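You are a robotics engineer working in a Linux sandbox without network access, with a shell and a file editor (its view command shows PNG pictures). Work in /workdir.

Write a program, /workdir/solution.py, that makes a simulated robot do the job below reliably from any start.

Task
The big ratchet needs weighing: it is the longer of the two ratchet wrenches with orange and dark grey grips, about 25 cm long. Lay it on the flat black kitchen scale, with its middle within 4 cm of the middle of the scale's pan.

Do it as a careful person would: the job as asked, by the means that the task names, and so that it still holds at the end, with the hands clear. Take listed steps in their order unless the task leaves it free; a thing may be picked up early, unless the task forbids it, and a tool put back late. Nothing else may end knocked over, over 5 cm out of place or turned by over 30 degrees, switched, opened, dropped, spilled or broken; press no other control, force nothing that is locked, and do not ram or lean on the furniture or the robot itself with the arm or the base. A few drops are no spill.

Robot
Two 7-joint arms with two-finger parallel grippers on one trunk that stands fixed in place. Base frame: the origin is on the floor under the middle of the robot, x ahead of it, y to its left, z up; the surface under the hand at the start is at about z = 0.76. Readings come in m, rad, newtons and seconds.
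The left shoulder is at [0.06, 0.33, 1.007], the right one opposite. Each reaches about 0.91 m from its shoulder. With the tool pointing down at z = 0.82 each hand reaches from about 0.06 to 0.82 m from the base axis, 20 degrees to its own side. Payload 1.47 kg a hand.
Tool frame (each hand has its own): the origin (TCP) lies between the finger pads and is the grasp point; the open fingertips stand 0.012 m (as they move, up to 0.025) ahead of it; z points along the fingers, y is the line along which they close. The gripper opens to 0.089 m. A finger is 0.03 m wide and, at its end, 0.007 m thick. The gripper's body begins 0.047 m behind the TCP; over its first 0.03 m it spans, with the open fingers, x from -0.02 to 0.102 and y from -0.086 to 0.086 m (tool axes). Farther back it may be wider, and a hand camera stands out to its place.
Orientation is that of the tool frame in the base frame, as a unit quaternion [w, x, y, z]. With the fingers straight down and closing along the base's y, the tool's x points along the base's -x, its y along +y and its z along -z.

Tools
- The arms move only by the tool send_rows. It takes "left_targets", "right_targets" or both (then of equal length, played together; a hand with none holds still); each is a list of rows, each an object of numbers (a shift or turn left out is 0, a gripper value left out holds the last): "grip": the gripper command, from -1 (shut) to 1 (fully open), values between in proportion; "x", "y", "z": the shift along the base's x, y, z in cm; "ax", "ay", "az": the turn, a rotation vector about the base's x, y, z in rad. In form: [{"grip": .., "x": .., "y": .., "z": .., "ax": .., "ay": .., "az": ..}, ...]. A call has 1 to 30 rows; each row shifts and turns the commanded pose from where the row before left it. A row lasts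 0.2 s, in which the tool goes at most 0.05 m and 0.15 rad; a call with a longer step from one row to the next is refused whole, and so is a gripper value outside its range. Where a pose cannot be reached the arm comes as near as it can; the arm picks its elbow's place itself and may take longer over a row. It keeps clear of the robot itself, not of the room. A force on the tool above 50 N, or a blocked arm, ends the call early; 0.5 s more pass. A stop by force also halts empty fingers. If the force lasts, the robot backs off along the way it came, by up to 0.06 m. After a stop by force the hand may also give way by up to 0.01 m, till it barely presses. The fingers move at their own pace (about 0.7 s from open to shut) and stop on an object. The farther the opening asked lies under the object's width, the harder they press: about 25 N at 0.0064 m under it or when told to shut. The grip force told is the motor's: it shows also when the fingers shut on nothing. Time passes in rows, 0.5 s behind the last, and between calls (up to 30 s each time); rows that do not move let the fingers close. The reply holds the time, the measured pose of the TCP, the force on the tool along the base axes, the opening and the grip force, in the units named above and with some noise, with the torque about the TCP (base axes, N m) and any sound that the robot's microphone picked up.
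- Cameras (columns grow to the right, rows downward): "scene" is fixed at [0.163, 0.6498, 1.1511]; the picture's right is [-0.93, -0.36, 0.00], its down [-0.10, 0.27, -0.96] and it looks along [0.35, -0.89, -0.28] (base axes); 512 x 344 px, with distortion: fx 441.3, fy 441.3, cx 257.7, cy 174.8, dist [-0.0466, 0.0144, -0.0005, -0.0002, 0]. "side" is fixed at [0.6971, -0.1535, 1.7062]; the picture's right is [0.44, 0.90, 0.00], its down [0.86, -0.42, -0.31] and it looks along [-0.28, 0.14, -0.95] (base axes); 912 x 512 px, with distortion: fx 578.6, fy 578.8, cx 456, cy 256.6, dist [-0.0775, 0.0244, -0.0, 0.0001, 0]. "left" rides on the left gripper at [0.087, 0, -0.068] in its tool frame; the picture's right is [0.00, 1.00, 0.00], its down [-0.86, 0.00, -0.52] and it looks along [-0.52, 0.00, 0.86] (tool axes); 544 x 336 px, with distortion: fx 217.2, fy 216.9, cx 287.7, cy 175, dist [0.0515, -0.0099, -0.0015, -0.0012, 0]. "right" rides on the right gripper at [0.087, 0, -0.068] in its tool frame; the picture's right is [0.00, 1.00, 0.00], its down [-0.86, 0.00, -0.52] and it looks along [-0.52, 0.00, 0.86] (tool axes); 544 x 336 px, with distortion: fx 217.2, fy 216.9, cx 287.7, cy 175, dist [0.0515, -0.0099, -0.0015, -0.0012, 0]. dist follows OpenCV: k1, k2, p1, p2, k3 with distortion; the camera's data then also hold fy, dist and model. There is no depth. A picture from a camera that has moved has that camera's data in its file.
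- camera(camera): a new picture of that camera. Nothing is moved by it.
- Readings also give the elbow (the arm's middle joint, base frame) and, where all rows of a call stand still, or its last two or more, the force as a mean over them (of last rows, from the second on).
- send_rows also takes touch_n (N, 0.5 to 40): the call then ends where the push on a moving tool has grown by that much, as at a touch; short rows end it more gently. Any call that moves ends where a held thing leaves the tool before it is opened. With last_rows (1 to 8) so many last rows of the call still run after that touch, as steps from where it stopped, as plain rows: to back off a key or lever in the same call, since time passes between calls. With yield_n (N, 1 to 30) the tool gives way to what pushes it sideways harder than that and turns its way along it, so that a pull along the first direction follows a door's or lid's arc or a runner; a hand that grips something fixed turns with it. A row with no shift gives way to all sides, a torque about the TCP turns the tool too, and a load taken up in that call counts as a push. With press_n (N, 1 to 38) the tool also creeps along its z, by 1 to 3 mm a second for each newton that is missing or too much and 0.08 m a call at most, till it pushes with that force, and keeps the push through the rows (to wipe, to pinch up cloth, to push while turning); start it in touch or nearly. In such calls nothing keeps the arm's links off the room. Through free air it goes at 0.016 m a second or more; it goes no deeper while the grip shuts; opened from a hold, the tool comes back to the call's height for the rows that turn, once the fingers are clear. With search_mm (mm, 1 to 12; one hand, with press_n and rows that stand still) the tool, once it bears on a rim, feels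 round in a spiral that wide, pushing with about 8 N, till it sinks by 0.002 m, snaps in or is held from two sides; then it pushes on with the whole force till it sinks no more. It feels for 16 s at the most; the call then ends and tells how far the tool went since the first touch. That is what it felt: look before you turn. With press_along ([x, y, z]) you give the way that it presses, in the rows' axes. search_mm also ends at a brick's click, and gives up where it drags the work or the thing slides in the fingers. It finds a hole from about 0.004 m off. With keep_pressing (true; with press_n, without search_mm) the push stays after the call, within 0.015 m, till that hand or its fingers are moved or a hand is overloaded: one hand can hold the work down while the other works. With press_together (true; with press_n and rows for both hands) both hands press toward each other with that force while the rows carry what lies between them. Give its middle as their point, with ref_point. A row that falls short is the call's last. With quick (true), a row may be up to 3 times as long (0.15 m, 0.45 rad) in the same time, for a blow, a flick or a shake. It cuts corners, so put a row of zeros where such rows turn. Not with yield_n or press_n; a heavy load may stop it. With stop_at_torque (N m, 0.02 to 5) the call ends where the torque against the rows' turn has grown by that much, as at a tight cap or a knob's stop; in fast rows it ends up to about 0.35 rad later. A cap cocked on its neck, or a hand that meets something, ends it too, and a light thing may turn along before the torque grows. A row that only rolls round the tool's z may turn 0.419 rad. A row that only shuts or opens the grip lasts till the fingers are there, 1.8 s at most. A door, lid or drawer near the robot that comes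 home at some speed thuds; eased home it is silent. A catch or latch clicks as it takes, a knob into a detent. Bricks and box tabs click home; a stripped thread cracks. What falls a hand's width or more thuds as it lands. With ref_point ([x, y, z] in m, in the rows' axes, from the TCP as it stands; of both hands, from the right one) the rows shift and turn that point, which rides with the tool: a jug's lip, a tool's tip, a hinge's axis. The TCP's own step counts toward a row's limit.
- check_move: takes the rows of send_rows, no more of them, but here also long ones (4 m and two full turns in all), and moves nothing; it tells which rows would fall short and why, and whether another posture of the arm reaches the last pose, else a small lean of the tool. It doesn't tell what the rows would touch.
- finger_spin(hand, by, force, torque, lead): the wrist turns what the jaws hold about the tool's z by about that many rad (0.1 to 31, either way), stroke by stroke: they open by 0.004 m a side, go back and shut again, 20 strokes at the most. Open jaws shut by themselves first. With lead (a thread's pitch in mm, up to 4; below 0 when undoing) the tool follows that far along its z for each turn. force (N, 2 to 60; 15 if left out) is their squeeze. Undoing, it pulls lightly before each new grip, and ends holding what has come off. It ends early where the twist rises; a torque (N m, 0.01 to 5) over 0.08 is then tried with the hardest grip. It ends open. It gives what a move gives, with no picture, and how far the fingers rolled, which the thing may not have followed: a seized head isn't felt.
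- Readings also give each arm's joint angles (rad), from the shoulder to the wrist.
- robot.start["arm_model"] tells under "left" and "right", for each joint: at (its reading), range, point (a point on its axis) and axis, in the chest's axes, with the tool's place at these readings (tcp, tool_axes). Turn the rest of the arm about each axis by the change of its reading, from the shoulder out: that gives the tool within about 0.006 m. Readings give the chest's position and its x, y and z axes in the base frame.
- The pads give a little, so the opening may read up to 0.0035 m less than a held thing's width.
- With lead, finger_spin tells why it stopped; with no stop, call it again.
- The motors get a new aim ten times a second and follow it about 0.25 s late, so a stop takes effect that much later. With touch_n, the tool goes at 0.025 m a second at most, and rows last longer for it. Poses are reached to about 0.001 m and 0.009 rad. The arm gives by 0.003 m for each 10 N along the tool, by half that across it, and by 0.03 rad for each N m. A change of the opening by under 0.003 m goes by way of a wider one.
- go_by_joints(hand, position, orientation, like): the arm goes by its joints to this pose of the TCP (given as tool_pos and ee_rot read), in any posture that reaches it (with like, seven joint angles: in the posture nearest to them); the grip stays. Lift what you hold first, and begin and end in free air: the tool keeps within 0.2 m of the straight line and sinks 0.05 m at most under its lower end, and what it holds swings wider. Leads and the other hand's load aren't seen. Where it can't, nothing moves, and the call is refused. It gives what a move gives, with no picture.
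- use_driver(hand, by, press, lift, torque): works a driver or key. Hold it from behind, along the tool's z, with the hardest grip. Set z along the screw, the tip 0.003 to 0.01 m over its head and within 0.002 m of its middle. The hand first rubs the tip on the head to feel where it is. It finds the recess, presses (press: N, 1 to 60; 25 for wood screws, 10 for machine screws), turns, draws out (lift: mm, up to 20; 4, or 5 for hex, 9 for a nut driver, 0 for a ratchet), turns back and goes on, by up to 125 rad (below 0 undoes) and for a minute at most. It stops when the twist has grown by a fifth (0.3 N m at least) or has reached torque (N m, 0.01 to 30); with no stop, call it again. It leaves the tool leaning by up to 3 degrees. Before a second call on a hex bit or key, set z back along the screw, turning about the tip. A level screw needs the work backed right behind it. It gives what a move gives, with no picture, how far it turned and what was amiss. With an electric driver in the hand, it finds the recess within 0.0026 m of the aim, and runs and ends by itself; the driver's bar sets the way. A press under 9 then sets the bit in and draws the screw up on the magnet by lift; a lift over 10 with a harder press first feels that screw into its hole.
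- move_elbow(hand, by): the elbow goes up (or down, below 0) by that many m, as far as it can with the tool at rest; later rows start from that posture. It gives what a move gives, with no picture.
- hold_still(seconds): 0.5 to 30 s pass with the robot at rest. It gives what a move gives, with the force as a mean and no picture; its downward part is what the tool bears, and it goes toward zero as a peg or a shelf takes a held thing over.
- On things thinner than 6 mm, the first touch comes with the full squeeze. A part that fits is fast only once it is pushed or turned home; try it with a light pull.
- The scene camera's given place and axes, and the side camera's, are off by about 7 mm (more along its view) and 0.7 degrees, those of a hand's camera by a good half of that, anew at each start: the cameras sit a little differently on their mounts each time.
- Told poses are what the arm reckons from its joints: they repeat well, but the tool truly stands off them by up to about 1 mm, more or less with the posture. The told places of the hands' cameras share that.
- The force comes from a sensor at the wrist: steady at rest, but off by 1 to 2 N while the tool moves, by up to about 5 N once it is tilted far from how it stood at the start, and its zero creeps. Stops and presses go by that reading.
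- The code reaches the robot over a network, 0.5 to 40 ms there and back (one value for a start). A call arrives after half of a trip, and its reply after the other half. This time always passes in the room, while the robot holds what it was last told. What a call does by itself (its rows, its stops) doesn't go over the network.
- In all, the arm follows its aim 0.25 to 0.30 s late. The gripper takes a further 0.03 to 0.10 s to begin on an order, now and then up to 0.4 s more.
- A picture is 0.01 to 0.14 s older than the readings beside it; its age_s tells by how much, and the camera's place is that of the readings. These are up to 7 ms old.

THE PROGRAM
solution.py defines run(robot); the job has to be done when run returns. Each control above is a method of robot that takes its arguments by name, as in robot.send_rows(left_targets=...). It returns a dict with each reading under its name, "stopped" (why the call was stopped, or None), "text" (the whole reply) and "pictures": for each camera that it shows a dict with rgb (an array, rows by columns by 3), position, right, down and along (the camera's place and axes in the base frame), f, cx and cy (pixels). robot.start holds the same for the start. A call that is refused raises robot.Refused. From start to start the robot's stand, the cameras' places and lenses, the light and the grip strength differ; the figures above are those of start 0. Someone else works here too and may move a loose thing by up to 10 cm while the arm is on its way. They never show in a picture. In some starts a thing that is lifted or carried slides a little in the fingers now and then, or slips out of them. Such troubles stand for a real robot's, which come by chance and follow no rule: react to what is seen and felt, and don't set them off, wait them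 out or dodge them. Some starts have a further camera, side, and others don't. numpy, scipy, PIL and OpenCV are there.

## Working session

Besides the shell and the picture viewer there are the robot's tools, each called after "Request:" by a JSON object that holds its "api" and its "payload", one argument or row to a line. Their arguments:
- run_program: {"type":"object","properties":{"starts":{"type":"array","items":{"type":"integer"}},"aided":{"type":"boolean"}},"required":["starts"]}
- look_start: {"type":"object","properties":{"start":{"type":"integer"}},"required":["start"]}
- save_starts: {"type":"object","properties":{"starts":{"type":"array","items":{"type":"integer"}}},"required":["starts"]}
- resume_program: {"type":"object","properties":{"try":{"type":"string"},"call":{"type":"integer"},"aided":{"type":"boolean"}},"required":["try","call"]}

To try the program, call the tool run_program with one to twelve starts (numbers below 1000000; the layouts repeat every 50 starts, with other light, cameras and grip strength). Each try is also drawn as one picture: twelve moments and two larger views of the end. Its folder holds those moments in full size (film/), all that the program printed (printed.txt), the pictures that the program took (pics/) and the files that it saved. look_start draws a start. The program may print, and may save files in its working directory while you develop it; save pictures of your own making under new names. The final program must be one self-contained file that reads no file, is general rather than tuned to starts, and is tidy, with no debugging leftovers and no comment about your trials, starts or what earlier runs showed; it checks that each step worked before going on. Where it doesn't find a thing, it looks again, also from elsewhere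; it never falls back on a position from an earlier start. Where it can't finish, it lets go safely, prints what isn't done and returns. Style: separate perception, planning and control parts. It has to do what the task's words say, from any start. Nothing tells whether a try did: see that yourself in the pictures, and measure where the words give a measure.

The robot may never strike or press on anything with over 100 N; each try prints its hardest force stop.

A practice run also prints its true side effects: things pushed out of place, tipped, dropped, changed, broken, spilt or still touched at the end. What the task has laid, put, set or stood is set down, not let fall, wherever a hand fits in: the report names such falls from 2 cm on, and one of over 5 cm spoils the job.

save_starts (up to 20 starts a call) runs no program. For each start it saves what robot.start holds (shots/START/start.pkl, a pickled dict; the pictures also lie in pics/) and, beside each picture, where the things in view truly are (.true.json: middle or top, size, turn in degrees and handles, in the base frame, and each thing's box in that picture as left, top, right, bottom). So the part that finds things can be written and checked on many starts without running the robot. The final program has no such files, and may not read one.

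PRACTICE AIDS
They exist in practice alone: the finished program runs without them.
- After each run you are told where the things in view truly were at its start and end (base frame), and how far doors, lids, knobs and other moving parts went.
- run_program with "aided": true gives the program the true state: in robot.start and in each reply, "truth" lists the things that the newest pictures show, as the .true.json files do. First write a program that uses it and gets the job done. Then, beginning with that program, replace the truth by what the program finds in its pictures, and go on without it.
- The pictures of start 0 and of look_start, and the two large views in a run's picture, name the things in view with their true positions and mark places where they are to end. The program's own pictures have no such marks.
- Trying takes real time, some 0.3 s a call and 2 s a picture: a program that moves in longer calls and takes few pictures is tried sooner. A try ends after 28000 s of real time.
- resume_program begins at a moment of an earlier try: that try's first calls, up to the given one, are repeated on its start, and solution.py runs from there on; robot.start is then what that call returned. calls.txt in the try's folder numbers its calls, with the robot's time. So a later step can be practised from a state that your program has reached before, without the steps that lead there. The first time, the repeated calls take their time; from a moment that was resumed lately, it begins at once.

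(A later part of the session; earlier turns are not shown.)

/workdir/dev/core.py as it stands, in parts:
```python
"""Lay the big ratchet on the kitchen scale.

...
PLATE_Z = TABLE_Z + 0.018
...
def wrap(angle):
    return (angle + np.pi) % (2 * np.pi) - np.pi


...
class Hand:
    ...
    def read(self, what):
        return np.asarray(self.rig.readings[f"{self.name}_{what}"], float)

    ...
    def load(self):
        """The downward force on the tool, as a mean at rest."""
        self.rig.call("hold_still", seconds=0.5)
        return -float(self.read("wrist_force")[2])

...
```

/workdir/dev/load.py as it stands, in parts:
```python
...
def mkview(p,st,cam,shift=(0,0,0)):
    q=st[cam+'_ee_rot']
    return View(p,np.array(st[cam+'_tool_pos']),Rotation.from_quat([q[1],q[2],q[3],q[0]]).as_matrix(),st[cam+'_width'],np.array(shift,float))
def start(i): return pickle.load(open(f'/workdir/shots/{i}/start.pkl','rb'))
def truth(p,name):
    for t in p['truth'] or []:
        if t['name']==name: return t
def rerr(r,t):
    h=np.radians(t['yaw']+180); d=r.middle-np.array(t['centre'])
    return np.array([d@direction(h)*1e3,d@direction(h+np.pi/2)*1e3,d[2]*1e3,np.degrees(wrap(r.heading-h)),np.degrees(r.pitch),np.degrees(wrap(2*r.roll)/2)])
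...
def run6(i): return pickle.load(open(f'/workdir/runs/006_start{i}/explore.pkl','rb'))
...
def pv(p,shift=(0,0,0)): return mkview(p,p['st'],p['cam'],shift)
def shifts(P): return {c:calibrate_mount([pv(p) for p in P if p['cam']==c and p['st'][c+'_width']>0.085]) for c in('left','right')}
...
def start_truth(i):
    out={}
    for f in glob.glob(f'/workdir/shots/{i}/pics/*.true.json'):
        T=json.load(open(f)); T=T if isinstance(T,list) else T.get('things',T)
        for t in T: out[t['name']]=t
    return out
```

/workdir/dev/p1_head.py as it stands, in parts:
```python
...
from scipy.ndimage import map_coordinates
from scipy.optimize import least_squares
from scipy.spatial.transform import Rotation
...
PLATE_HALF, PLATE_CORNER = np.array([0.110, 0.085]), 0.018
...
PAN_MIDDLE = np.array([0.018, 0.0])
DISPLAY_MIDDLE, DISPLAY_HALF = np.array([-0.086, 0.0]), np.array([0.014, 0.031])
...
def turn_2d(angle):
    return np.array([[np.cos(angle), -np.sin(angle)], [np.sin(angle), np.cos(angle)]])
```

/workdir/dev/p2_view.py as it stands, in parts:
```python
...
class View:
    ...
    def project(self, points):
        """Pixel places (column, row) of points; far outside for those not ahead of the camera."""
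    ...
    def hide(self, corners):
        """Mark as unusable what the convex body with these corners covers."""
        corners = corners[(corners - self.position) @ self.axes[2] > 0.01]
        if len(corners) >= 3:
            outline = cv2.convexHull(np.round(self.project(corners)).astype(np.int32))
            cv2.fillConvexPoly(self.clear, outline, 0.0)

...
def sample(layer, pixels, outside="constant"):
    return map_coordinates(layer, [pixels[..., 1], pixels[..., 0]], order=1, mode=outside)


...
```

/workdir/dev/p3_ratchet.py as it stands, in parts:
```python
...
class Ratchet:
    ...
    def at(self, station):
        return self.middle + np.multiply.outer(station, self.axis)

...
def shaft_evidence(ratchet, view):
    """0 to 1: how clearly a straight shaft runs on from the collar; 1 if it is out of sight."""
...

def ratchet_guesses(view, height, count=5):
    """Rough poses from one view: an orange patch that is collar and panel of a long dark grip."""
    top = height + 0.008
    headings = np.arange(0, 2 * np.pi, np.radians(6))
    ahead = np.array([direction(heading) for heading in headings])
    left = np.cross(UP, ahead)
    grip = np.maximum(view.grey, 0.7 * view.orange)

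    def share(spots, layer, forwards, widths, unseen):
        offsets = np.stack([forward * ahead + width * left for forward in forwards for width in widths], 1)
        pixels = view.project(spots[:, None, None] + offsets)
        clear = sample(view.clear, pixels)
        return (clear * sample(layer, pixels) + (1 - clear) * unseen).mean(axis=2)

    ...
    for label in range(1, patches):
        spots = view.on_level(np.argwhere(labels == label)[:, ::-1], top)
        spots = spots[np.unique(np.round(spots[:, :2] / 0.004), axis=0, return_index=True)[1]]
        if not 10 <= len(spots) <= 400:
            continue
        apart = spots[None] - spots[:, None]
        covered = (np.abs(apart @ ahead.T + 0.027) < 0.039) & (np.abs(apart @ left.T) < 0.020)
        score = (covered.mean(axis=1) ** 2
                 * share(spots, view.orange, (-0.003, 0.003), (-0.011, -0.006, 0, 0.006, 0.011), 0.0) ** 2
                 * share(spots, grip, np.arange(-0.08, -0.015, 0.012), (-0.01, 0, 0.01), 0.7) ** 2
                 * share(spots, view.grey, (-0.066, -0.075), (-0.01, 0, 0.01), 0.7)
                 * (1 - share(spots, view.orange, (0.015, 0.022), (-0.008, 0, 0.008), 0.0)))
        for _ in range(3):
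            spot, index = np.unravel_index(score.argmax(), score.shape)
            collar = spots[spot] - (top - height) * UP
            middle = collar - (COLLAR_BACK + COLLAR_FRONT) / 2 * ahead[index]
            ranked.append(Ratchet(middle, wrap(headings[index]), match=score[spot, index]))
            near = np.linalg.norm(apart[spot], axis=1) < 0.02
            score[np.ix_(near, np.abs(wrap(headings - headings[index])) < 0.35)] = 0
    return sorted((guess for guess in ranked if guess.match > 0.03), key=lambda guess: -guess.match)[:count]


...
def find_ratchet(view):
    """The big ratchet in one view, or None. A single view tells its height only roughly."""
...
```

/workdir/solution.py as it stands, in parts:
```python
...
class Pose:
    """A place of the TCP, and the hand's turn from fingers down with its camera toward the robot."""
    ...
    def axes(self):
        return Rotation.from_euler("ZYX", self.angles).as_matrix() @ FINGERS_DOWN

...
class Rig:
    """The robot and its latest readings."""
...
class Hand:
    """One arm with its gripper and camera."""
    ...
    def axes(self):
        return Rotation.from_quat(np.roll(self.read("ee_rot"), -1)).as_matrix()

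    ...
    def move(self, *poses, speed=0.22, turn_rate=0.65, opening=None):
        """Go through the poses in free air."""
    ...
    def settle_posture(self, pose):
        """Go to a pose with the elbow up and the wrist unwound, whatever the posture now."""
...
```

View /workdir/dev/z.png

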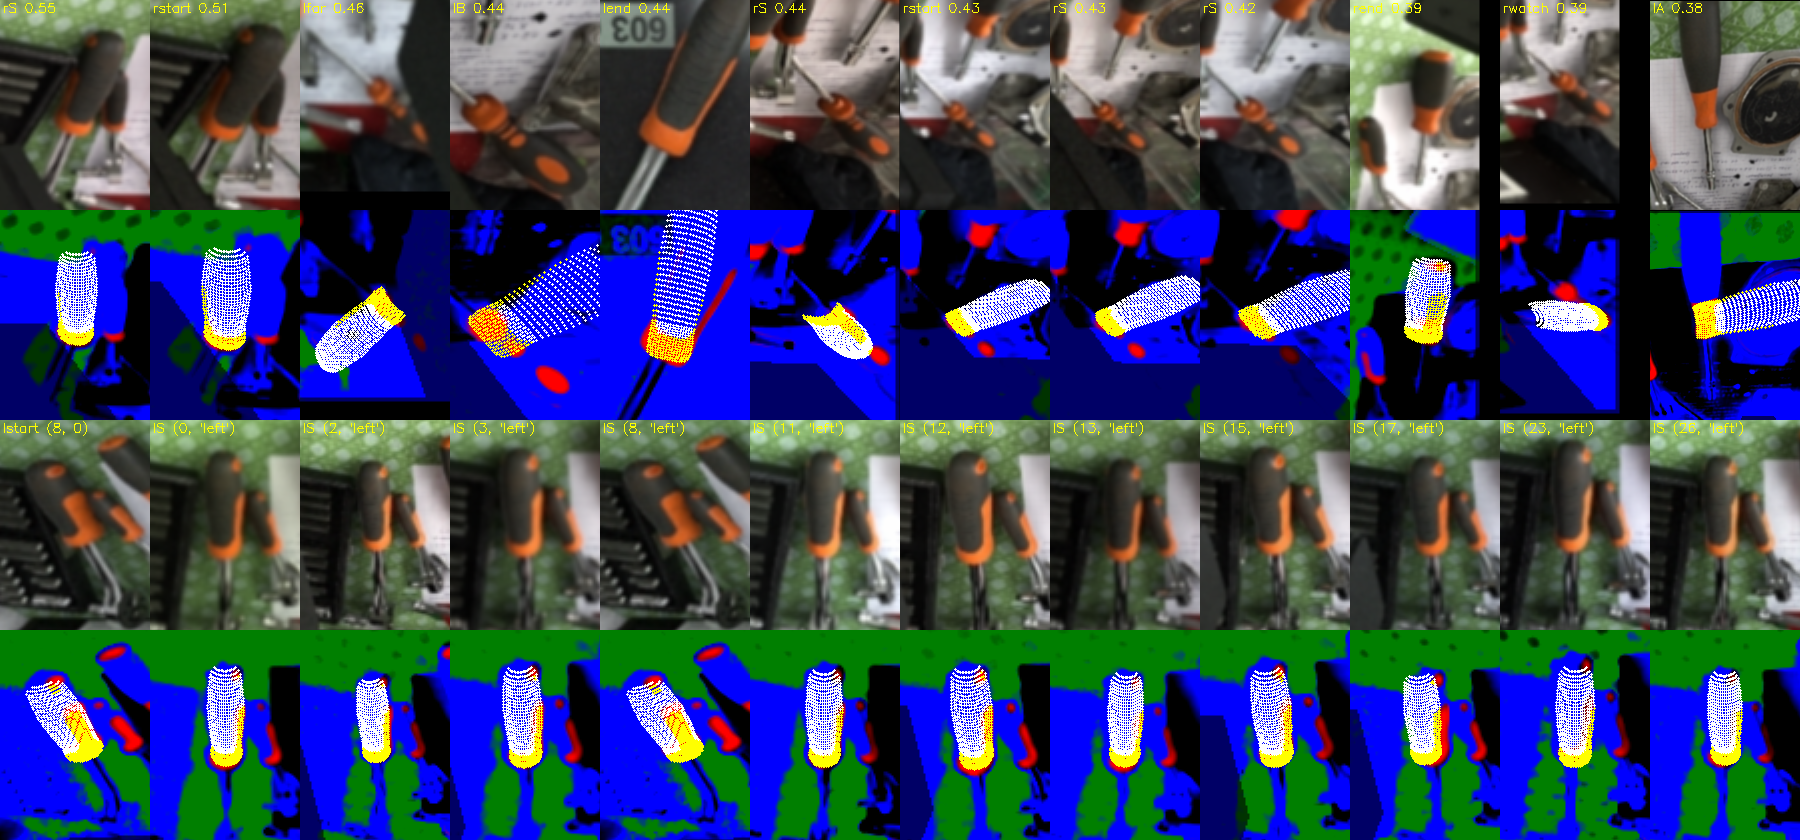

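```bash
cd /workdir/dev; export OMP_NUM_THREADS=1 OPENBLAS_NUM_THREADS=1; cat > t10.py <<'EOF'
from load import *
for i in(0,2,8,12,17):
    S=start(i); v=mkview(S['pictures']['left'],S,'left'); t=start_truth(i)['big ratchet']
    G=ratchet_guesses(v,0.778); find_ratchet(v)
    print(i)
    for g,f in zip(G,find_ratchet.fits): print('  ',round(g.match,2),rerr(g,t)[:4].round(),round(f.match,2),rerr(f,t).round())
EOF
python t10.py
```

```text
0
   0.92 [-76.  64.   0. -81.] 0.26 [-64.  71.   2. -65.  -1.  29.]
   0.7 [ -93.   64.    0. -105.] 0.29 [ -84.   65.   -3. -106.   -0.   38.]
   0.67 [ 70. 189.   0. 147.] 0.24 [ 84. 197.  -8. 145.   0. -44.]
   0.6 [ 63.  98.   0. -63.] 0.26 [ 80. 113.  -1. -45.   0.  40.]
   0.54 [ 85. 198.   0. 105.] 0.16 [102. 196.   3.  86.  -1. -48.]
2
   0.89 [-81.  65.   0. -81.] 0.27 [-63.  73.  -1. -61.   1.  23.]
   0.64 [ -96.   66.    0. -105.] 0.28 [ -88.   66.   -4. -108.    0.   40.]
   0.61 [ 64. 101.   0. -57.] 0.26 [ 71. 110.  -3. -48.   0.  35.]
   0.53 [ 61. 184.   0. 147.] 0.22 [ 72. 191.  -7. 144.   2. -44.]
   0.49 [ 79. 197.   0. 105.] 0.16 [102. 196.  -3.  86.  -0. -46.]
8
   0.8 [-93.  79.   0. -81.] 0.23 [-85.  87.   4. -66.   5.  13.]
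   0.63 [-106.   79.    0. -105.] 0.25 [-106.   80.   -0. -110.    0.   72.]
   0.5 [-62. 123.   0.  21.] 0.38 [-48.  99. -11.  12.  -2.  42.]
   0.5 [-67.  92.   0.  93.] 0.16 [-48. 100.   5.  73.  -5.  -4.]
   0.48 [-30.  82.   0.  39.] 0.09 [-33.  84.   4.  32.   0.  64.]
12
   0.78 [-77.  69.   0. -81.] 0.22 [-59.  74.  -0. -60.   1.  32.]
   0.75 [ 70. 105.   0. -51.] 0.25 [ 74. 113.   1. -47.   1.  41.]
   0.73 [ 72. 191.   0. 141.] 0.22 [ 83. 196.  -8. 143.   0. -47.]
   0.58 [ 53. 101.   0. -75.] 0.25 [ 74. 113.   1. -47.   1.  41.]
   0.55 [ 91. 202.   0.  99.] 0.15 [116. 199.  -2.  80.  -0. -52.]
17
   0.88 [-80.  74.   0. -81.] 0.26 [-59.  81.  -4. -58.   1.  30.]
   0.62 [ 57. 107.   0. -63.] 0.23 [ 71. 118.  -2. -45.   1.  39.]
   0.61 [ -97.   74.    0. -105.] 0.26 [ -84.   72.   -4. -104.   -0.   44.]
   0.57 [ 67. 194.   0. 141.] 0.2 [ 74. 199.  -6. 143.   0. -44.]
   0.57 [-65.  78.   0. -57.] 0.26 [-59.  81.  -4. -58.   1.  30.]
```

```bash
cd /workdir/dev; export OMP_NUM_THREADS=1 OPENBLAS_NUM_THREADS=1; python - <<'EOF'
s=open('p3_ratchet.py').read()
s=s.replace("def ratchet_guesses(view, height, count=5):","def ratchet_guesses(view, height, count=8):")
s=s.replace("share(spots, view.orange, (-0.003, 0.003), (-0.011, -0.006, 0, 0.006, 0.011), 0.0) ** 2","share(spots, view.orange, (-0.002, 0.002), (-0.011, -0.006, 0, 0.006, 0.011), 0.0)")
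s=s.replace("""            ranked.append(Ratchet(middle, wrap(headings[index]), match=score[spot, index]))
""","""            guess = Ratchet(middle, wrap(headings[index]))
            ranked.append(replace(guess, match=score[spot, index] * (0.3 + 0.7 * shaft_evidence(guess, view))))
""")
open('p3_ratchet.py','w').write(s)
EOF
cat > t10.py <<'EOF'
from load import *
for i in(0,2,8,12,17,3,11,13,15,23,26):
    S=start(i); v=mkview(S['pictures']['left'],S,'left'); t=start_truth(i)['big ratchet']
    G=ratchet_guesses(v,0.778,30)
    print(i,len(G),[(k,round(float(g.match),2),rerr(g,t)[:4].round().tolist()) for k,g in enumerate(G) if abs(rerr(g,t)[1])<25 and abs(rerr(g,t)[0])<45])
EOF
python t10.py
```

```text
0 16 [(0, 0.55, [10.0, 0.0, 0.0, 3.0]), (10, 0.11, [6.0, -14.0, 0.0, -21.0])]
2 14 [(0, 0.53, [-2.0, 5.0, 0.0, 3.0]), (10, 0.12, [2.0, -12.0, 0.0, -21.0])]
8 13 [(0, 0.52, [-9.0, 9.0, 0.0, -3.0])]
12 16 [(0, 0.67, [7.0, -0.0, 0.0, 3.0]), (11, 0.12, [2.0, -22.0, 0.0, -33.0]), (12, 0.1, [3.0, 19.0, 0.0, 27.0])]
17 18 [(0, 0.45, [1.0, 9.0, 0.0, 3.0]), (11, 0.1, [5.0, -8.0, 0.0, -21.0])]
3 18 [(0, 0.51, [3.0, 4.0, 0.0, 3.0]), (11, 0.11, [-5.0, 20.0, 0.0, 27.0]), (12, 0.11, [2.0, -14.0, 0.0, -21.0])]
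11 12 [(0, 0.56, [4.0, -7.0, 0.0, -3.0]), (9, 0.08, [-4.0, 19.0, 0.0, 21.0]), (11, 0.08, [1.0, -23.0, 0.0, -27.0])]
13 18 [(0, 0.75, [7.0, -0.0, 0.0, 3.0]), (10, 0.13, [10.0, -17.0, 0.0, -21.0]), (11, 0.12, [4.0, 16.0, 0.0, 27.0])]
15 14 [(0, 0.5, [-1.0, 4.0, 0.0, 3.0]), (10, 0.14, [-3.0, -14.0, 0.0, -21.0]), (11, 0.09, [-9.0, 18.0, 0.0, 27.0])]
23 15 [(3, 0.5, [-6.0, 3.0, 0.0, 9.0]), (7, 0.2, [-15.0, 23.0, 0.0, 39.0])]
26 14 [(0, 0.67, [4.0, -3.0, 0.0, 3.0]), (9, 0.18, [0.0, 13.0, 0.0, 27.0]), (10, 0.15, [-8.0, 23.0, 0.0, 51.0])]
```

```bash
cd /workdir/dev; export OMP_NUM_THREADS=1 OPENBLAS_NUM_THREADS=1; cat > t11.py <<'EOF'
from load import *
T=[]
for i in (21,35,13):
    P=run6(i); sh=shifts(P)
    for j in (3,5,12,18,19,20):
        p=P[j]; v=pv(p,sh[p['cam']]); t=truth(P[5],'kitchen scale'); c=np.array(t['centre']); res=0.001
        X,Y=np.meshgrid(np.arange(-0.15,0.15,res),np.arange(-0.15,0.15,res),indexing='ij')
        px=v.project(np.dstack([X+c[0],Y+c[1],0*X+PLATE_Z])).astype('f4')
        im=cv2.remap(np.ascontiguousarray(p['rgb'][:,:,::-1]),px[...,0],px[...,1],cv2.INTER_CUBIC)
        im=(255*(im/255.)**0.7).astype('u1')
        for a in(-1,1):
            for b in(-1,1):
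                x,y=int(150+b*85),int(150+a*110); cv2.line(im,(x,y),(x-b*12,y),(255,0,255)); cv2.line(im,(x,y),(x,y-a*12),(255,0,255))
                cv2.circle(im,(int(150+b*31),int(150-86+a*14)),1,(0,0,255))
        cv2.putText(im,f"{i} {p['cam']} {p['tag']}",(2,292),0,0.45,(0,255,255)); T.append(im)
print(t)
cv2.imwrite('z.png',np.vstack([np.hstack(T[k:k+6]) for k in range(0,len(T),6)]))
EOF
python t11.py
```

```text
{'name': 'kitchen scale', 'centre': [0.37, -0.06, 0.769], 'size': [0.17, 0.22, 0.018], 'yaw': -90.0, 'tilt': 0, 'foot_top_z': [0.76, 0.778]}
```

View /workdir/dev/z.png

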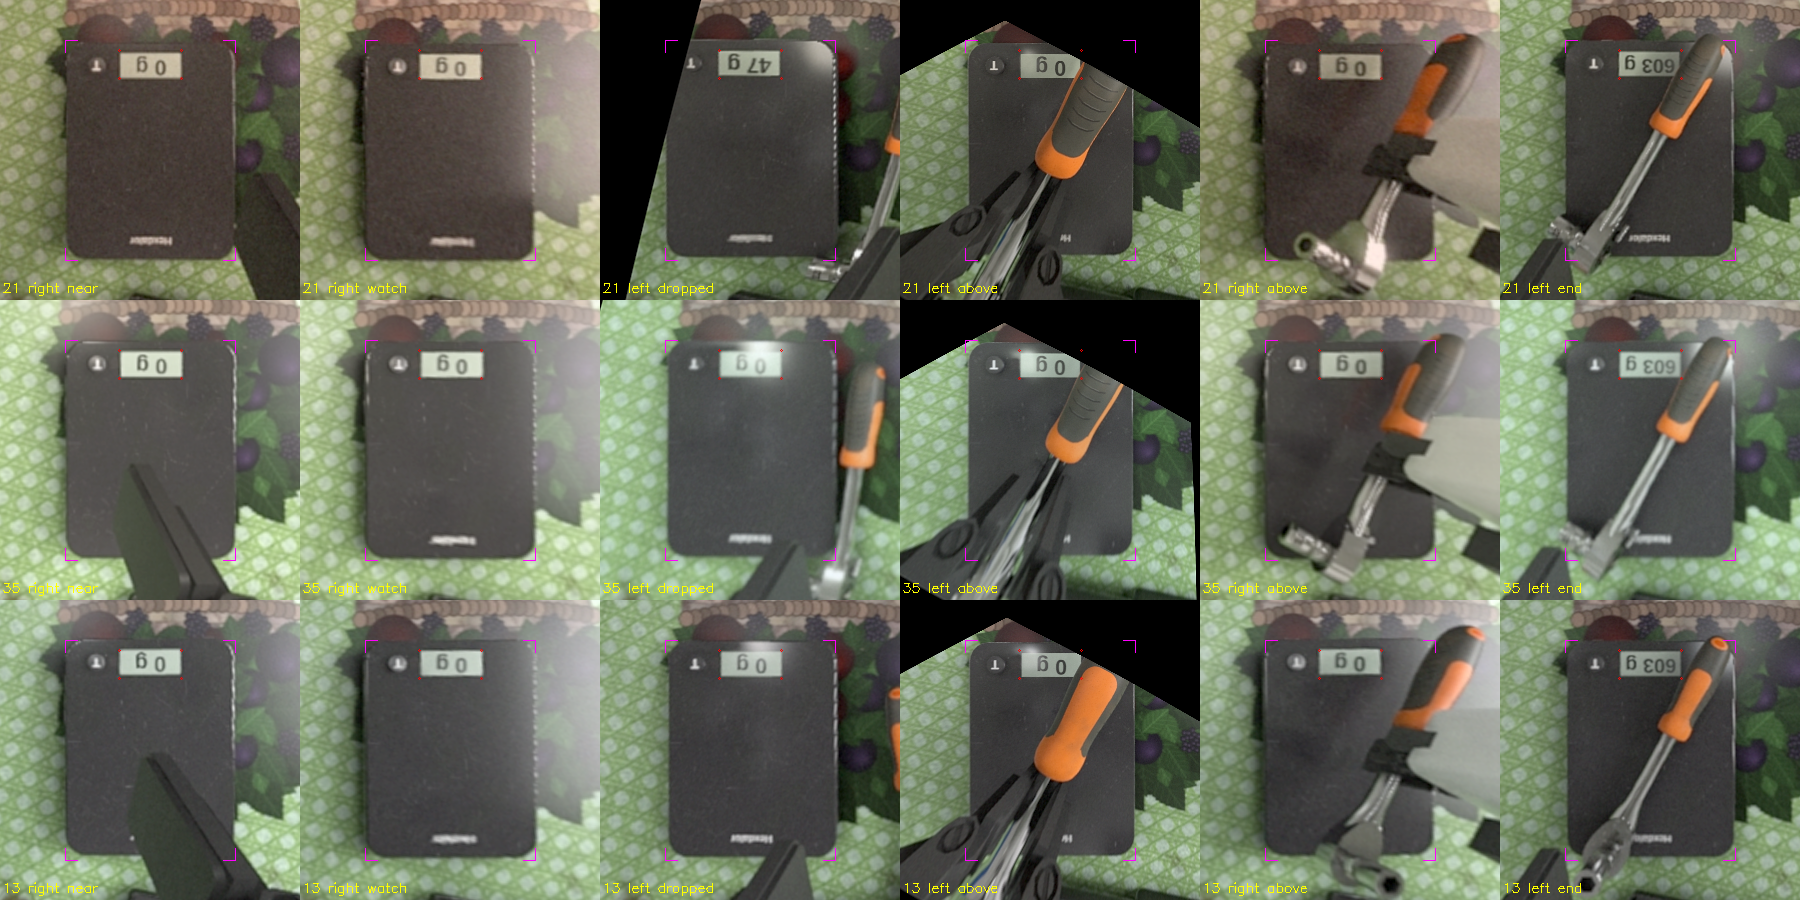

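```bash
cd /workdir/dev; export OMP_NUM_THREADS=1 OPENBLAS_NUM_THREADS=1; cat > p4_scale.py <<'EOF'
# ---------------------------------------------------------------------------
# Perception: the scale
# ---------------------------------------------------------------------------

@dataclass
class Scale:
    centre: np.ndarray      # x and y of the plate
    heading: float          # from the display toward the far end
    match: float = 0.0

    def place(self, local):
        """Base x and y of points given in the scale's frame."""
        return self.centre + local @ turn_2d(self.heading).T

    def local(self, points):
        return (points[..., :2] - self.centre) @ turn_2d(self.heading)

    @property
    def pan_middle(self):
        return self.place(PAN_MIDDLE)


def plate_margin(local):
    """How far inside the plate's rounded outline these points of the scale's frame lie."""
    beyond = np.abs(local) - (PLATE_HALF - PLATE_CORNER)
    return PLATE_CORNER - np.linalg.norm(np.maximum(beyond, 0), axis=-1) - np.minimum(beyond.max(axis=-1), 0)


def rectangle_sides(middle, half, corner, spacing):
    """Points on the straight sides, with +1 where a side's normal is along x and -1 where along y."""
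    points, senses = [], []
    for normal in (0, 1):
        run = half[1 - normal] - corner
        for along in np.linspace(-run, run, int(2 * run / spacing) + 1):
            for side in (-half[normal], half[normal]):
                points.append(middle + ((side, along) if normal == 0 else (along, side)))
                senses.append(1 - 2 * normal)
    return np.array(points), np.array(senses)


PLATE_SIDES = rectangle_sides(np.zeros(2), PLATE_HALF, PLATE_CORNER, 0.005)
DISPLAY_SIDES = rectangle_sides(DISPLAY_MIDDLE, DISPLAY_HALF, 0.003, 0.004)
BARE_PAN = np.array([(x, y) for x in np.arange(-0.06, 0.101, 0.01) for y in np.arange(-0.075, 0.076, 0.01)])


class TopMap:
    """Views laid flat at the height of the plate: where it is plain, and where which edges run.

    An edge is a complex number: its strength (to 1) and twice the angle of its normal.
    """
    CELL = 0.0025
    LOW, HIGH = np.array([0.10, -0.65]), np.array([0.90, 0.65])

    def __init__(self, views):
        x, y = np.meshgrid(*(np.arange(low, high, self.CELL) for low, high in zip(self.LOW, self.HIGH)))
        cells = np.dstack([x, y, np.full_like(x, PLATE_Z)])
        edges = plain = weights = self.seen = 0.0
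        for view in views:
            pixels = view.project(cells).astype(np.float32)
            colour = cv2.remap(np.log(view.rgb + 30), pixels, None, cv2.INTER_LINEAR)
            colour = cv2.GaussianBlur(colour, (0, 0), 0.7)
            slope_y, slope_x = np.gradient(colour, axis=(0, 1))
            xx, yy, xy = (cv2.GaussianBlur(product.mean(axis=2), (0, 0), 0.8)
                          for product in (slope_x * slope_x, slope_y * slope_y, slope_x * slope_y))
            grain = 0.022 ** 2
            clear = cv2.erode(cv2.remap(view.clear, pixels, None, cv2.INTER_NEAREST), np.ones((5, 5)))
            weight = clear * np.maximum(np.linalg.norm(cells - view.position, axis=2), 0.25) ** -3
            edges = edges + weight * (xx - yy + 2j * xy) / (xx + yy + 4 * grain)
            plain = plain + weight * grain / (xx + yy + grain)
            weights, self.seen = weights + weight, np.maximum(self.seen, clear)
        self.edges, self.plain = edges / (weights + 1e-6), plain / (weights + 1e-6)

    def _cells(self, points):
        return (points - self.LOW) / self.CELL

    def evidence(self, scale):
        """For outline, display and bare pan: how well each shows, and what share of it is in sight."""
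        unturn = np.exp(-2j * scale.heading)
        parts = [(points, senses * (sample(self.edges, self._cells(scale.place(points))) * unturn).real)
                 for points, senses in (PLATE_SIDES, DISPLAY_SIDES)]
        parts.append((BARE_PAN, sample(self.plain, self._cells(scale.place(BARE_PAN)))))
        sight = np.array([sample(self.seen, self._cells(scale.place(points))).mean() for points, _ in parts])
        return np.array([values.mean() for _, values in parts]) / np.maximum(sight, 0.25), sight

    def likely_scales(self):
        """For each of many headings, the place where the scale's pattern fits best."""
        reach = int(np.linalg.norm(PLATE_HALF) / self.CELL) + 1

        def correlate(layer, heading, points, weights):
            kernel = np.zeros((2 * reach + 1, 2 * reach + 1), np.float32)
            columns, rows = np.round(points @ turn_2d(heading).T / self.CELL + reach).astype(int).T
            np.add.at(kernel, (rows, columns), weights)
            return cv2.filter2D(layer.astype(np.float32), -1, kernel, borderType=cv2.BORDER_CONSTANT)

        sides = np.concatenate([PLATE_SIDES[0], DISPLAY_SIDES[0]])
        senses = np.concatenate([PLATE_SIDES[1] / len(PLATE_SIDES[1]), 0.6 * DISPLAY_SIDES[1] / len(DISPLAY_SIDES[1])])
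        for heading in np.radians(np.arange(-180, 180, 4)):
            score = (correlate((self.edges * np.exp(-2j * heading)).real, heading, sides, senses)
                     + correlate(self.plain - 0.4 * self.seen, heading, BARE_PAN, 0.7 / len(BARE_PAN)))
            row, column = np.unravel_index(score.argmax(), score.shape)
            yield Scale(self.LOW + self.CELL * np.array([column, row]), heading, score[row, column])

    def fit(self, guess):
        def scale_at(step):
            return Scale(guess.centre + step[:2], guess.heading + 10 * step[2])

        def misfit(step):
            shown, sight = self.evidence(scale_at(step))
            return -(shown * sight) @ (1.0, 0.6, 0.3)

        simplex = np.vstack([np.zeros(3), 0.002 * np.eye(3)])
        scale = scale_at(minimize(misfit, np.zeros(3), method="Nelder-Mead",
                                  options={"initial_simplex": simplex, "xatol": 1e-4, "fatol": 1e-3}).x)
        self.last = self.evidence(scale)  # DEV
        return replace(scale, match=float(np.prod(np.maximum(self.evidence(scale)[0], 0)) ** (1 / 3)))


def find_scale(views):
    """The scale in these views, or None."""
    top = TopMap(views)
    guesses = sorted(top.likely_scales(), key=lambda guess: -guess.match)[:6]
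    best = max(map(top.fit, guesses), key=lambda fit: fit.match)
    find_scale.best, find_scale.ev = best, top.evidence(best)  # DEV
    return best if best.match >= 0.45 else None


EOF
sed -i 's/from scipy.optimize import least_squares/from scipy.optimize import least_squares, minimize/' p1_head.py
cat >> load.py <<'EOF'
def serr(s,t): return np.r_[(s.centre-t['centre'][:2])*1e3,np.degrees(wrap(s.heading-np.radians(t['yaw']+90)))]
def hide_scale(v,t):
    c=np.array(t['centre']); v.hide(np.array([(c[0]+a*.125,c[1]+b*.1,0.778) for a in(-1,1) for b in(-1,1)])); return v
EOF
cat > t12.py <<'EOF'
from load import *
for i in (21,35,13):
    P=run6(i); sh=shifts(P); t=truth(P[5],'kitchen scale')
    for js in ([2,3],[5],[12],[18],[19],[18,19],[20,21]):
        V=[pv(P[j],sh[P[j]['cam']]) for j in js]; t0=time.time(); find_scale(V); dt=time.time()-t0
        s=find_scale.best; e=find_scale.ev
        find_scale([hide_scale(v,t) for v in V])
        print(i,js,serr(s,t).round(1),round(s.match,2),e[0].round(2),e[1].round(2),'| false',round(find_scale.best.match,2),find_scale.best.centre.round(2),find_scale.ev[0].round(2),find_scale.ev[1].round(2),'t%.1f'%dt)
EOF
python t12.py
```

```text
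21 [2, 3] [ 0. -0.  0.] 0.74 [0.65 0.86 0.72] [0.97 1.   0.99] | false 0.54 [ 0.12 -0.54] [0.59 0.3  0.87] [0.41 0.74 0.5 ] t1.3
21 [5] [ 1.9 -3.7 -1.3] 0.7 [0.64 0.85 0.62] [1. 1. 1.] | false 0.44 [0.31 0.02] [0.3  0.43 0.66] [0.54 1.   0.97] t1.3
21 [12] [-2.5 -0.   0. ] 0.8 [0.81 0.84 0.75] [0.77 1.   0.97] | false 0.32 [ 0.31 -0.08] [0.38 0.38 0.24] [0.6 1.  0.3] t1.3
21 [18] [ 2.7 -0.8 -1.1] 0.63 [0.66 0.69 0.54] [0.5  0.75 0.58] | false 0.3 [ 0.62 -0.05] [0.34 0.6  0.12] [0.15 0.89 0.36] t1.3
21 [19] [ 2.7 -2.8 -1.3] 0.51 [0.39 0.85 0.41] [1. 1. 1.] | false 0.44 [0.39 0.02] [0.21 0.59 0.68] [0.66 1.   0.94] t1.4
21 [18, 19] [ 1.8 -2.  -2. ] 0.55 [0.48 0.76 0.47] [1. 1. 1.] | false 0.42 [0.41 0.06] [0.27 0.51 0.56] [0.74 0.75 0.94] t1.4
21 [20, 21] [-0.5 -1.8 -0.5] 0.6 [0.58 0.8  0.47] [1. 1. 1.] | false 0.4 [ 0.62 -0.09] [0.75 0.25 0.33] [0.65 1.   0.69] t1.4
35 [2, 3] [-2.2  0.5 -0.3] 0.74 [0.58 0.85 0.83] [0.85 1.   0.83] | false 0.54 [ 0.12 -0.54] [0.52 0.32 0.96] [0.43 0.74 0.57] t1.5
35 [5] [ 0.  -2.  -1.2] 0.76 [0.67 0.85 0.77] [1. 1. 1.] | false 0.43 [0.31 0.13] [0.29 0.43 0.65] [0.7 1.  1. ] t1.4
35 [12] [-3.2  2.2  1.9] 0.7 [0.71 0.63 0.76] [0.85 1.   0.91] | false 0.35 [0.66 0.07] [0.44 0.67 0.14] [0.31 1.   0.28] t1.4
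35 [18] [ 2.  -0.  -0.1] 0.64 [0.64 0.76 0.54] [0.5 0.7 0.6] | false 0.22 [0.41 0.05] [0.22 0.5  0.1 ] [0.12 0.7  0.15] t1.3
35 [19] [ 0.7 -1.5 -1. ] 0.59 [0.51 0.86 0.46] [1. 1. 1.] | false 0.5 [0.37 0.13] [0.48 0.37 0.72] [0.7  1.   0.89] t1.3
35 [18, 19] [ 1.  -0.9 -1.1] 0.62 [0.6  0.82 0.48] [1. 1. 1.] | false 0.48 [0.37 0.13] [0.44 0.37 0.67] [0.7 1.  0.9] t1.4
35 [20, 21] [ 0. -0.  0.] 0.64 [0.6  0.86 0.5 ] [1. 1. 1.] | false 0.39 [0.61 0.01] [0.81 0.24 0.29] [0.63 1.   0.7 ] t1.3
13 [2, 3] [-2.4  0.1 -0.1] 0.71 [0.54 0.86 0.78] [0.78 1.   0.79] | false 0.54 [ 0.12 -0.54] [0.55 0.31 0.92] [0.41 0.76 0.52] t1.3
13 [5] [-0.8 -0.   0. ] 0.73 [0.65 0.86 0.7 ] [1. 1. 1.] | false 0.44 [0.31 0.12] [0.3  0.42 0.7 ] [0.61 1.   0.99] t1.3
13 [12] [-0.8  2.3  0.6] 0.7 [0.7  0.65 0.75] [0.85 1.   0.89] | false 0.33 [0.31 0.02] [0.49 0.39 0.19] [0.6  1.   0.31] t1.3
13 [18] [ 0.5  0.  -0.9] 0.61 [0.64 0.65 0.54] [0.53 0.77 0.62] | false 0.28 [0.62 0.05] [0.31 0.63 0.12] [0.14 0.99 0.29] t1.2
13 [19] [-2.8 -1.9 -0.4] 0.59 [0.51 0.87 0.47] [1. 1. 1.] | false 0.46 [0.38 0.13] [0.24 0.59 0.68] [0.72 1.   0.96] t1.2
13 [18, 19] [-2.5 -0.   0. ] 0.6 [0.56 0.73 0.52] [1. 1. 1.] | false 0.45 [0.41 0.19] [0.26 0.59 0.61] [0.67 1.   0.77] t1.3
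13 [20, 21] [-2.5 -0.   0. ] 0.62 [0.59 0.84 0.48] [1. 1. 1.] | false 0.46 [ 0.62 -0.07] [0.5  0.49 0.41] [0.78 0.55 0.81] t1.3
```

```bash
cd /workdir/dev; export OMP_NUM_THREADS=1 OPENBLAS_NUM_THREADS=1; cat > probe.py <<'EOF'
def run(robot):
    rig=Rig(robot); L,Rr=Hand(rig,'left'),Hand(rig,'right')
    Rr.settle_posture(Pose(np.array([0.33,-0.3,1.02]),0,0.45)); L.settle_posture(Pose(np.array([0.33,0.2,1.02]),0,0.45))
    def chk(h,p,show=False):
        here=h.pose; d=100*(p.position-here.position); t=Rotation.from_matrix(p.axes@here.axes.T).as_rotvec()
        r=robot.check_move(**{h.name+'_targets':[dict(zip(("x","y","z","ax","ay","az"),map(float,(*d,*t))))]})
        if show: print({k:v for k,v in r.items() if k!='pictures'})
        return r
    chk(L,Pose(np.array([0.67,0.056,0.79]),-0.05),True)
    chk(L,Pose(np.array([0.67,0.056,0.79]),-0.8),True)
    chk(L,Pose(np.array([0.9,0.056,0.79]),0),True)
    out={}
    for h in (L,Rr):
        if h is Rr: L.move(Pose(np.array([0.33,0.42,1.05]),0,0.45))
        else: Rr.move(Pose(np.array([0.33,-0.5,1.05]),0,0.45))
        if h is Rr: Rr.move(Pose(np.array([0.33,-0.2,1.02]),0,0.45))
        for x,y in((0.3,-0.26),(0.38,-0.16),(0.38,0.05),(0.45,0.15),(0.56,0.05),(0.67,-0.05),(0.67,0.056),(0.67,0.156),(0.67,0.25),(0.72,0.1)):
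            for yaw in(-60,-45,-30,-15,0,15,30,45):
                out[h.name,x,y,yaw]=chk(h,Pose(np.array([x,y,0.79]),np.radians(yaw)))['text']
    import pickle; pickle.dump(out,open('chk.pkl','wb'))
    try: L.move(Pose(np.array([0.5,0.3,1.05]),-1.5))
    except Setback as e: print(e,L.pose,L.read('joint angles'))
    try: L.move(Pose(np.array([0.4,0.3,1.05]),0.0))
    except Setback as e: print(e)
    print(L.pose,L.read('joint angles'))
EOF
cat p[0-9]_*.py probe.py > ../solution.py
```

```text
(no output)
```

Request:
{"api": "run_program", "payload": {
  "starts": [0],
  "aided": true
}}

```text
start 0: the program ran to its end; ended at 30 s after 174 calls; force stops 0; side effects: none; picture: runs/007_start0/film.png
truly, at the start (base frame, m): big ratchet middle [0.663, 0.056, 0.778], turned 177.0 degrees; kitchen scale pan top [0.388, -0.16, 0.778], turned -90.0 degrees; bit case catch middle [0.606, -0.205, 0.785], turned to -0.0 degrees (shut 0.0, open 25.0); kitchen scale middle [0.37, -0.16, 0.769], turned -90.0 degrees; spinner handle middle [0.585, 0.156, 0.772], turned 100.0 degrees; kitchen scale tare button middle [0.284, -0.215, 0.779], slid to -0.0 (shut 0.0, open 0.002); bit case lid middle [0.632, -0.148, 0.772], turned to 180.0 degrees (shut 0.0, open 180.0); long spline bit middle [0.568, -0.022, 0.774], turned -102.0 degrees; long spline bit middle [0.583, -0.025, 0.774], turned -102.0 degrees; worn sealing ring middle [0.592, 0.222, 0.769], turned -90.0 degrees; reducer cover middle [0.596, 0.221, 0.766], turned -90.0 degrees; small ratchet middle [0.649, 0.104, 0.771], turned -164.0 degrees; long hex bit middle [0.598, -0.027, 0.774], turned -102.0 degrees; long hex bit middle [0.614, -0.031, 0.774], turned -102.0 degrees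; small socket middle [0.667, 0.169, 0.766], turned 100.0 degrees; cover bolt middle [0.75, -0.336, 0.818], turned -90.0 degrees
truly, at the end (base frame, m): big ratchet middle [0.663, 0.056, 0.778], turned 177.0 degrees; kitchen scale pan top [0.388, -0.16, 0.778], turned -90.0 degrees; kitchen scale tare button middle [0.284, -0.215, 0.779], slid to -0.0 (shut 0.0, open 0.002); kitchen scale middle [0.37, -0.16, 0.769], turned -90.0 degrees; reducer body middle [0.597, 0.312, 0.783], turned -90.0 degrees; worn sealing ring middle [0.592, 0.222, 0.769], turned -90.0 degrees; spinner handle middle [0.585, 0.156, 0.772], turned 100.0 degrees; reducer cover middle [0.596, 0.221, 0.766], turned -90.0 degrees; bit case catch middle [0.606, -0.205, 0.785], turned to -0.0 degrees (shut 0.0, open 25.0); sheet of squared paper middle [0.652, 0.266, 0.76], its own corners [[0.549, 0.431, 0.76], [0.549, 0.101, 0.76], [0.755, 0.101, 0.76], [0.755, 0.431, 0.76]], 100% lying open; long spline bit middle [0.568, -0.022, 0.774], turned -102.0 degrees; worn diaphragm middle [0.647, 0.401, 0.761], turned -90.0 degrees; bit case lid middle [0.632, -0.148, 0.772], turned to 180.0 degrees (shut 0.0, open 180.0); long spline bit middle [0.583, -0.025, 0.774], turned -102.0 degrees; long hex bit middle [0.598, -0.027, 0.774], turned -102.0 degrees; small socket middle [0.667, 0.169, 0.766], turned 100.0 degrees
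truly, parts that move: bit case catch turns from 0 (shut) to 25 (open) degrees: -0 at the start, -0 to -0 on the way, -0 at the end; kitchen scale tare button slides from 0 (shut) to 2 (open) mm: -0 at the start, -0 to -0 on the way, -0 at the end; bit case lid turns from 0 (shut) to 180 (open) degrees: 180 at the start, 180 to 180 on the way, 180 at the end; small ratchet reverse lever turns from -25 (shut) to 25 (open) degrees: 25 at the start, 25 to 25 on the way, 25 at the end
', 'centre': [0.585, 0.156, 0.772], 'size': [0.029, 0.029, 0.153], 'yaw': 100.0, 'tilt': 94, 'foot_top_z': [0.75, 0.793]}, {'name': 'worn sealing ring', 'centre': [0.592, 0.222, 0.769], 'size': [0.077, 0.077, 0.004], 'yaw': -90.0, 'tilt': 0, 'foot_top_z': [0.767, 0.77]}, {'name': 'reducer cover', 'centre': [0.596, 0.221, 0.766], 'size': [0.096, 0.096, 0.012], 'yaw': -90.0, 'tilt': 0, 'foot_top_z': [0.76, 0.772]}, {'name': 'bit case catch', 'centre': [0.606, -0.205, 0.785], 'handles': [[0.606, -0.208, 0.798]], 'moves': 'turns', 'axis': [0.98, -0.21, 0.0], 'pivot': [0.607, -0.202, 0.775], 'now': -0.0, 'shut_open': [0.0, 25.0]}, {'name': 'reducer body', 'centre': [0.597, 0.312, 0.783], 'size': [0.109, 0.155, 0.045], 'yaw': -90.0, 'tilt': 0, 'foot_top_z': [0.76, 0.805]}, {'name': 'loose bolt', 'centre': [0.537, -0.537, 0.768], 'size': [0.011, 0.011, 0.02], 'yaw': 68.0, 'tilt': 79, 'foot_top_z': [0.76, 0.777]}, {'name': 'long spline bit', 'centre': [0.568, -0.022, 0.774], 'size': [0.075, 0.012, 0.01], 'yaw': -102.0, 'tilt': 0, 'foot_top_z': [0.769, 0.779]}, {'name': 'small ratchet', 'centre': [0.649, 0.104, 0.771], 'size': [0.144, 0.025, 0.021], 'yaw': -164.0, 'tilt': 101, 'foot_top_z': [0.755, 0.788]}, {'name': 'long spline bit', 'centre': [0.583, -0.025, 0.774], 'size': [0.075, 0.012, 0.01], 'yaw':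 -102.0, 'tilt': 0, 'foot_top_z': [0.769, 0.779]}, {'name': 'loose bolt', 'centre': [0.53, -0.563, 0.768], 'size': [0.011, 0.011, 0.02], 'yaw': -21.0, 'tilt': 79, 'foot_top_z': [0.76, 0.777]}, {'name': 'sheet of squared paper', 'centre': [0.652, 0.266, 0.76], 'corners': [[0.755, 0.101, 0.76], [0.755, 0.431, 0.76], [0.549, 0.431, 0.76], [0.549, 0.101, 0.76]], 'top_z': 0.76, 'own_corners': [[0.549, 0.431, 0.76], [0.549, 0.101, 0.76], [0.755, 0.101, 0.76], [0.755, 0.431, 0.76]], 'lies_open': 1.0}, {'name': 'bit case lid', 'centre': [0.632, -0.148, 0.772], 'handles': [[0.673, -0.214, 0.775]], 'moves': 'turns', 'axis': [0.98, -0.21, 0.0], 'pivot': [0.644, -0.092, 0.781], 'now': 180.0, 'shut_open': [0.0, 180.0]}]}
the left hand fell short of its pose Pose(position=array([0.4554, 0.3319, 1.0496]), yaw=np.float64(-1.106745118501135), pitch=np.float64(0.11109389658846935), roll=np.float64(-0.002813958284491491)) [ 2.452 -1.742 -0.532  1.862 -1.386  2.721 -3.06 ]
Pose(position=array([0.4002, 0.2994, 1.0501]), yaw=np.float64(-0.0019959933573314714), pitch=np.float64(0.002003989317399757), roll=np.float64(0.00399799469066331)) [ 2.279 -1.721 -0.593  2.07  -1.127  2.487 -1.794]
```

```bash
cd /workdir/dev; sed -e "s/'truth'.*//" ../runs/007_start0/printed.txt | cut -c1-900 | head -5; python - <<'EOF'
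import pickle,collections
o=pickle.load(open('../runs/007_start0/chk.pkl','rb'))
c=collections.Counter(t[:40] for t in o.values()); print(c.most_common(6))
rows=collections.defaultdict(list)
for (h,x,y,yaw),t in o.items(): rows[h,x,y].append('.' if ('short' not in t and 'out of reach' not in t) else 'X')
for k,v in rows.items(): print(k,''.join(v))
EOF
```

```text
{'stopped': None, 'text': 'every row is in reach', 'every row is in reach': '', 
{'stopped': None, 'text': 'every row is in reach', 'every row is in reach': '', 
{'stopped': None, 'text': 'left hand would fall short: row 1 (row 1: the arm is stretched; short by 0.222 m and 0.157 rad; no clear posture reaches the last pose from here)', 'left hand would fall short': 'row 1 (row 1: the arm is stretched; short by 0.222 m and 0.157 rad; no clear posture reaches the last pose from here)', 
the left hand fell short of its pose Pose(position=array([0.4554, 0.3319, 1.0496]), yaw=np.float64(-1.106745118501135), pitch=np.float64(0.11109389658846935), roll=np.float64(-0.002813958284491491)) [ 2.452 -1.742 -0.532  1.862 -1.386  2.721 -3.06 ]
Pose(position=array([0.4002, 0.2994, 1.0501]), yaw=np.float64(-0.0019959933573314714), pitch=np.float64(0.002003989317399757), roll=np.float64(0.00399799469066331)) [ 2.279 -1.721 -0.593  2.07  -1.127  2.487 -1.794]
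[('every row is in reach', 127), ('right hand would fall short: row 1 (row ', 25), ('left hand would fall short: row 1 (row 1', 8)]
('left', 0.3, -0.26) ........
('left', 0.38, -0.16) ........
('left', 0.38, 0.05) ........
('left', 0.45, 0.15) ........
('left', 0.56, 0.05) ........
('left', 0.67, -0.05) XX......
('left', 0.67, 0.056) X.......
('left', 0.67, 0.156) X.......
('left', 0.67, 0.25) XX......
('left', 0.72, 0.1) XX......
('right', 0.3, -0.26) ........
('right', 0.38, -0.16) ........
('right', 0.38, 0.05) ........
('right', 0.45, 0.15) ........
('right', 0.56, 0.05) ........
('right', 0.67, -0.05) ........
('right', 0.67, 0.056) .......X
('right', 0.67, 0.156) XXXXXXXX
('right', 0.67, 0.25) XXXXXXXX
('right', 0.72, 0.1) XXXXXXXX
```

```bash
cd /workdir/dev; export OMP_NUM_THREADS=1 OPENBLAS_NUM_THREADS=1; python - <<'EOF'
from load import *
T={}
for i in range(40):
    t=start_truth(i)
    if abs(t['big ratchet']['centre'][1]-0.056)<0.01: T.update(t)
for n,t in T.items():
    if 'foot_top_z' in t and t['foot_top_z'][1]>0.80: print(n,t['centre'],t['size'],t['foot_top_z'])
EOF
grep -h '^w ' ../runs/006_*/printed.txt
```

```text
big ratchet [0.663, 0.056, 0.778] [0.25, 0.039, 0.033] [0.753, 0.804]
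cover bolt [0.792, -0.312, 0.818] [0.011, 0.011, 0.02] [0.808, 0.829]
reducer body [0.597, 0.312, 0.783] [0.109, 0.155, 0.045] [0.76, 0.805]
domed cover [0.792, -0.36, 0.828] [0.111, 0.098, 0.023] [0.817, 0.84]
paper towel roll [0.82, -0.161, 0.87] [0.1, 0.1, 0.22] [0.76, 0.98]
valve housing [0.707, 0.265, 0.793] [0.143, 0.092, 0.066] [0.76, 0.826]
w 0.0168
w 0.0164
w 0.0165
w 0.016
w 0.0164
w 0.0165
```

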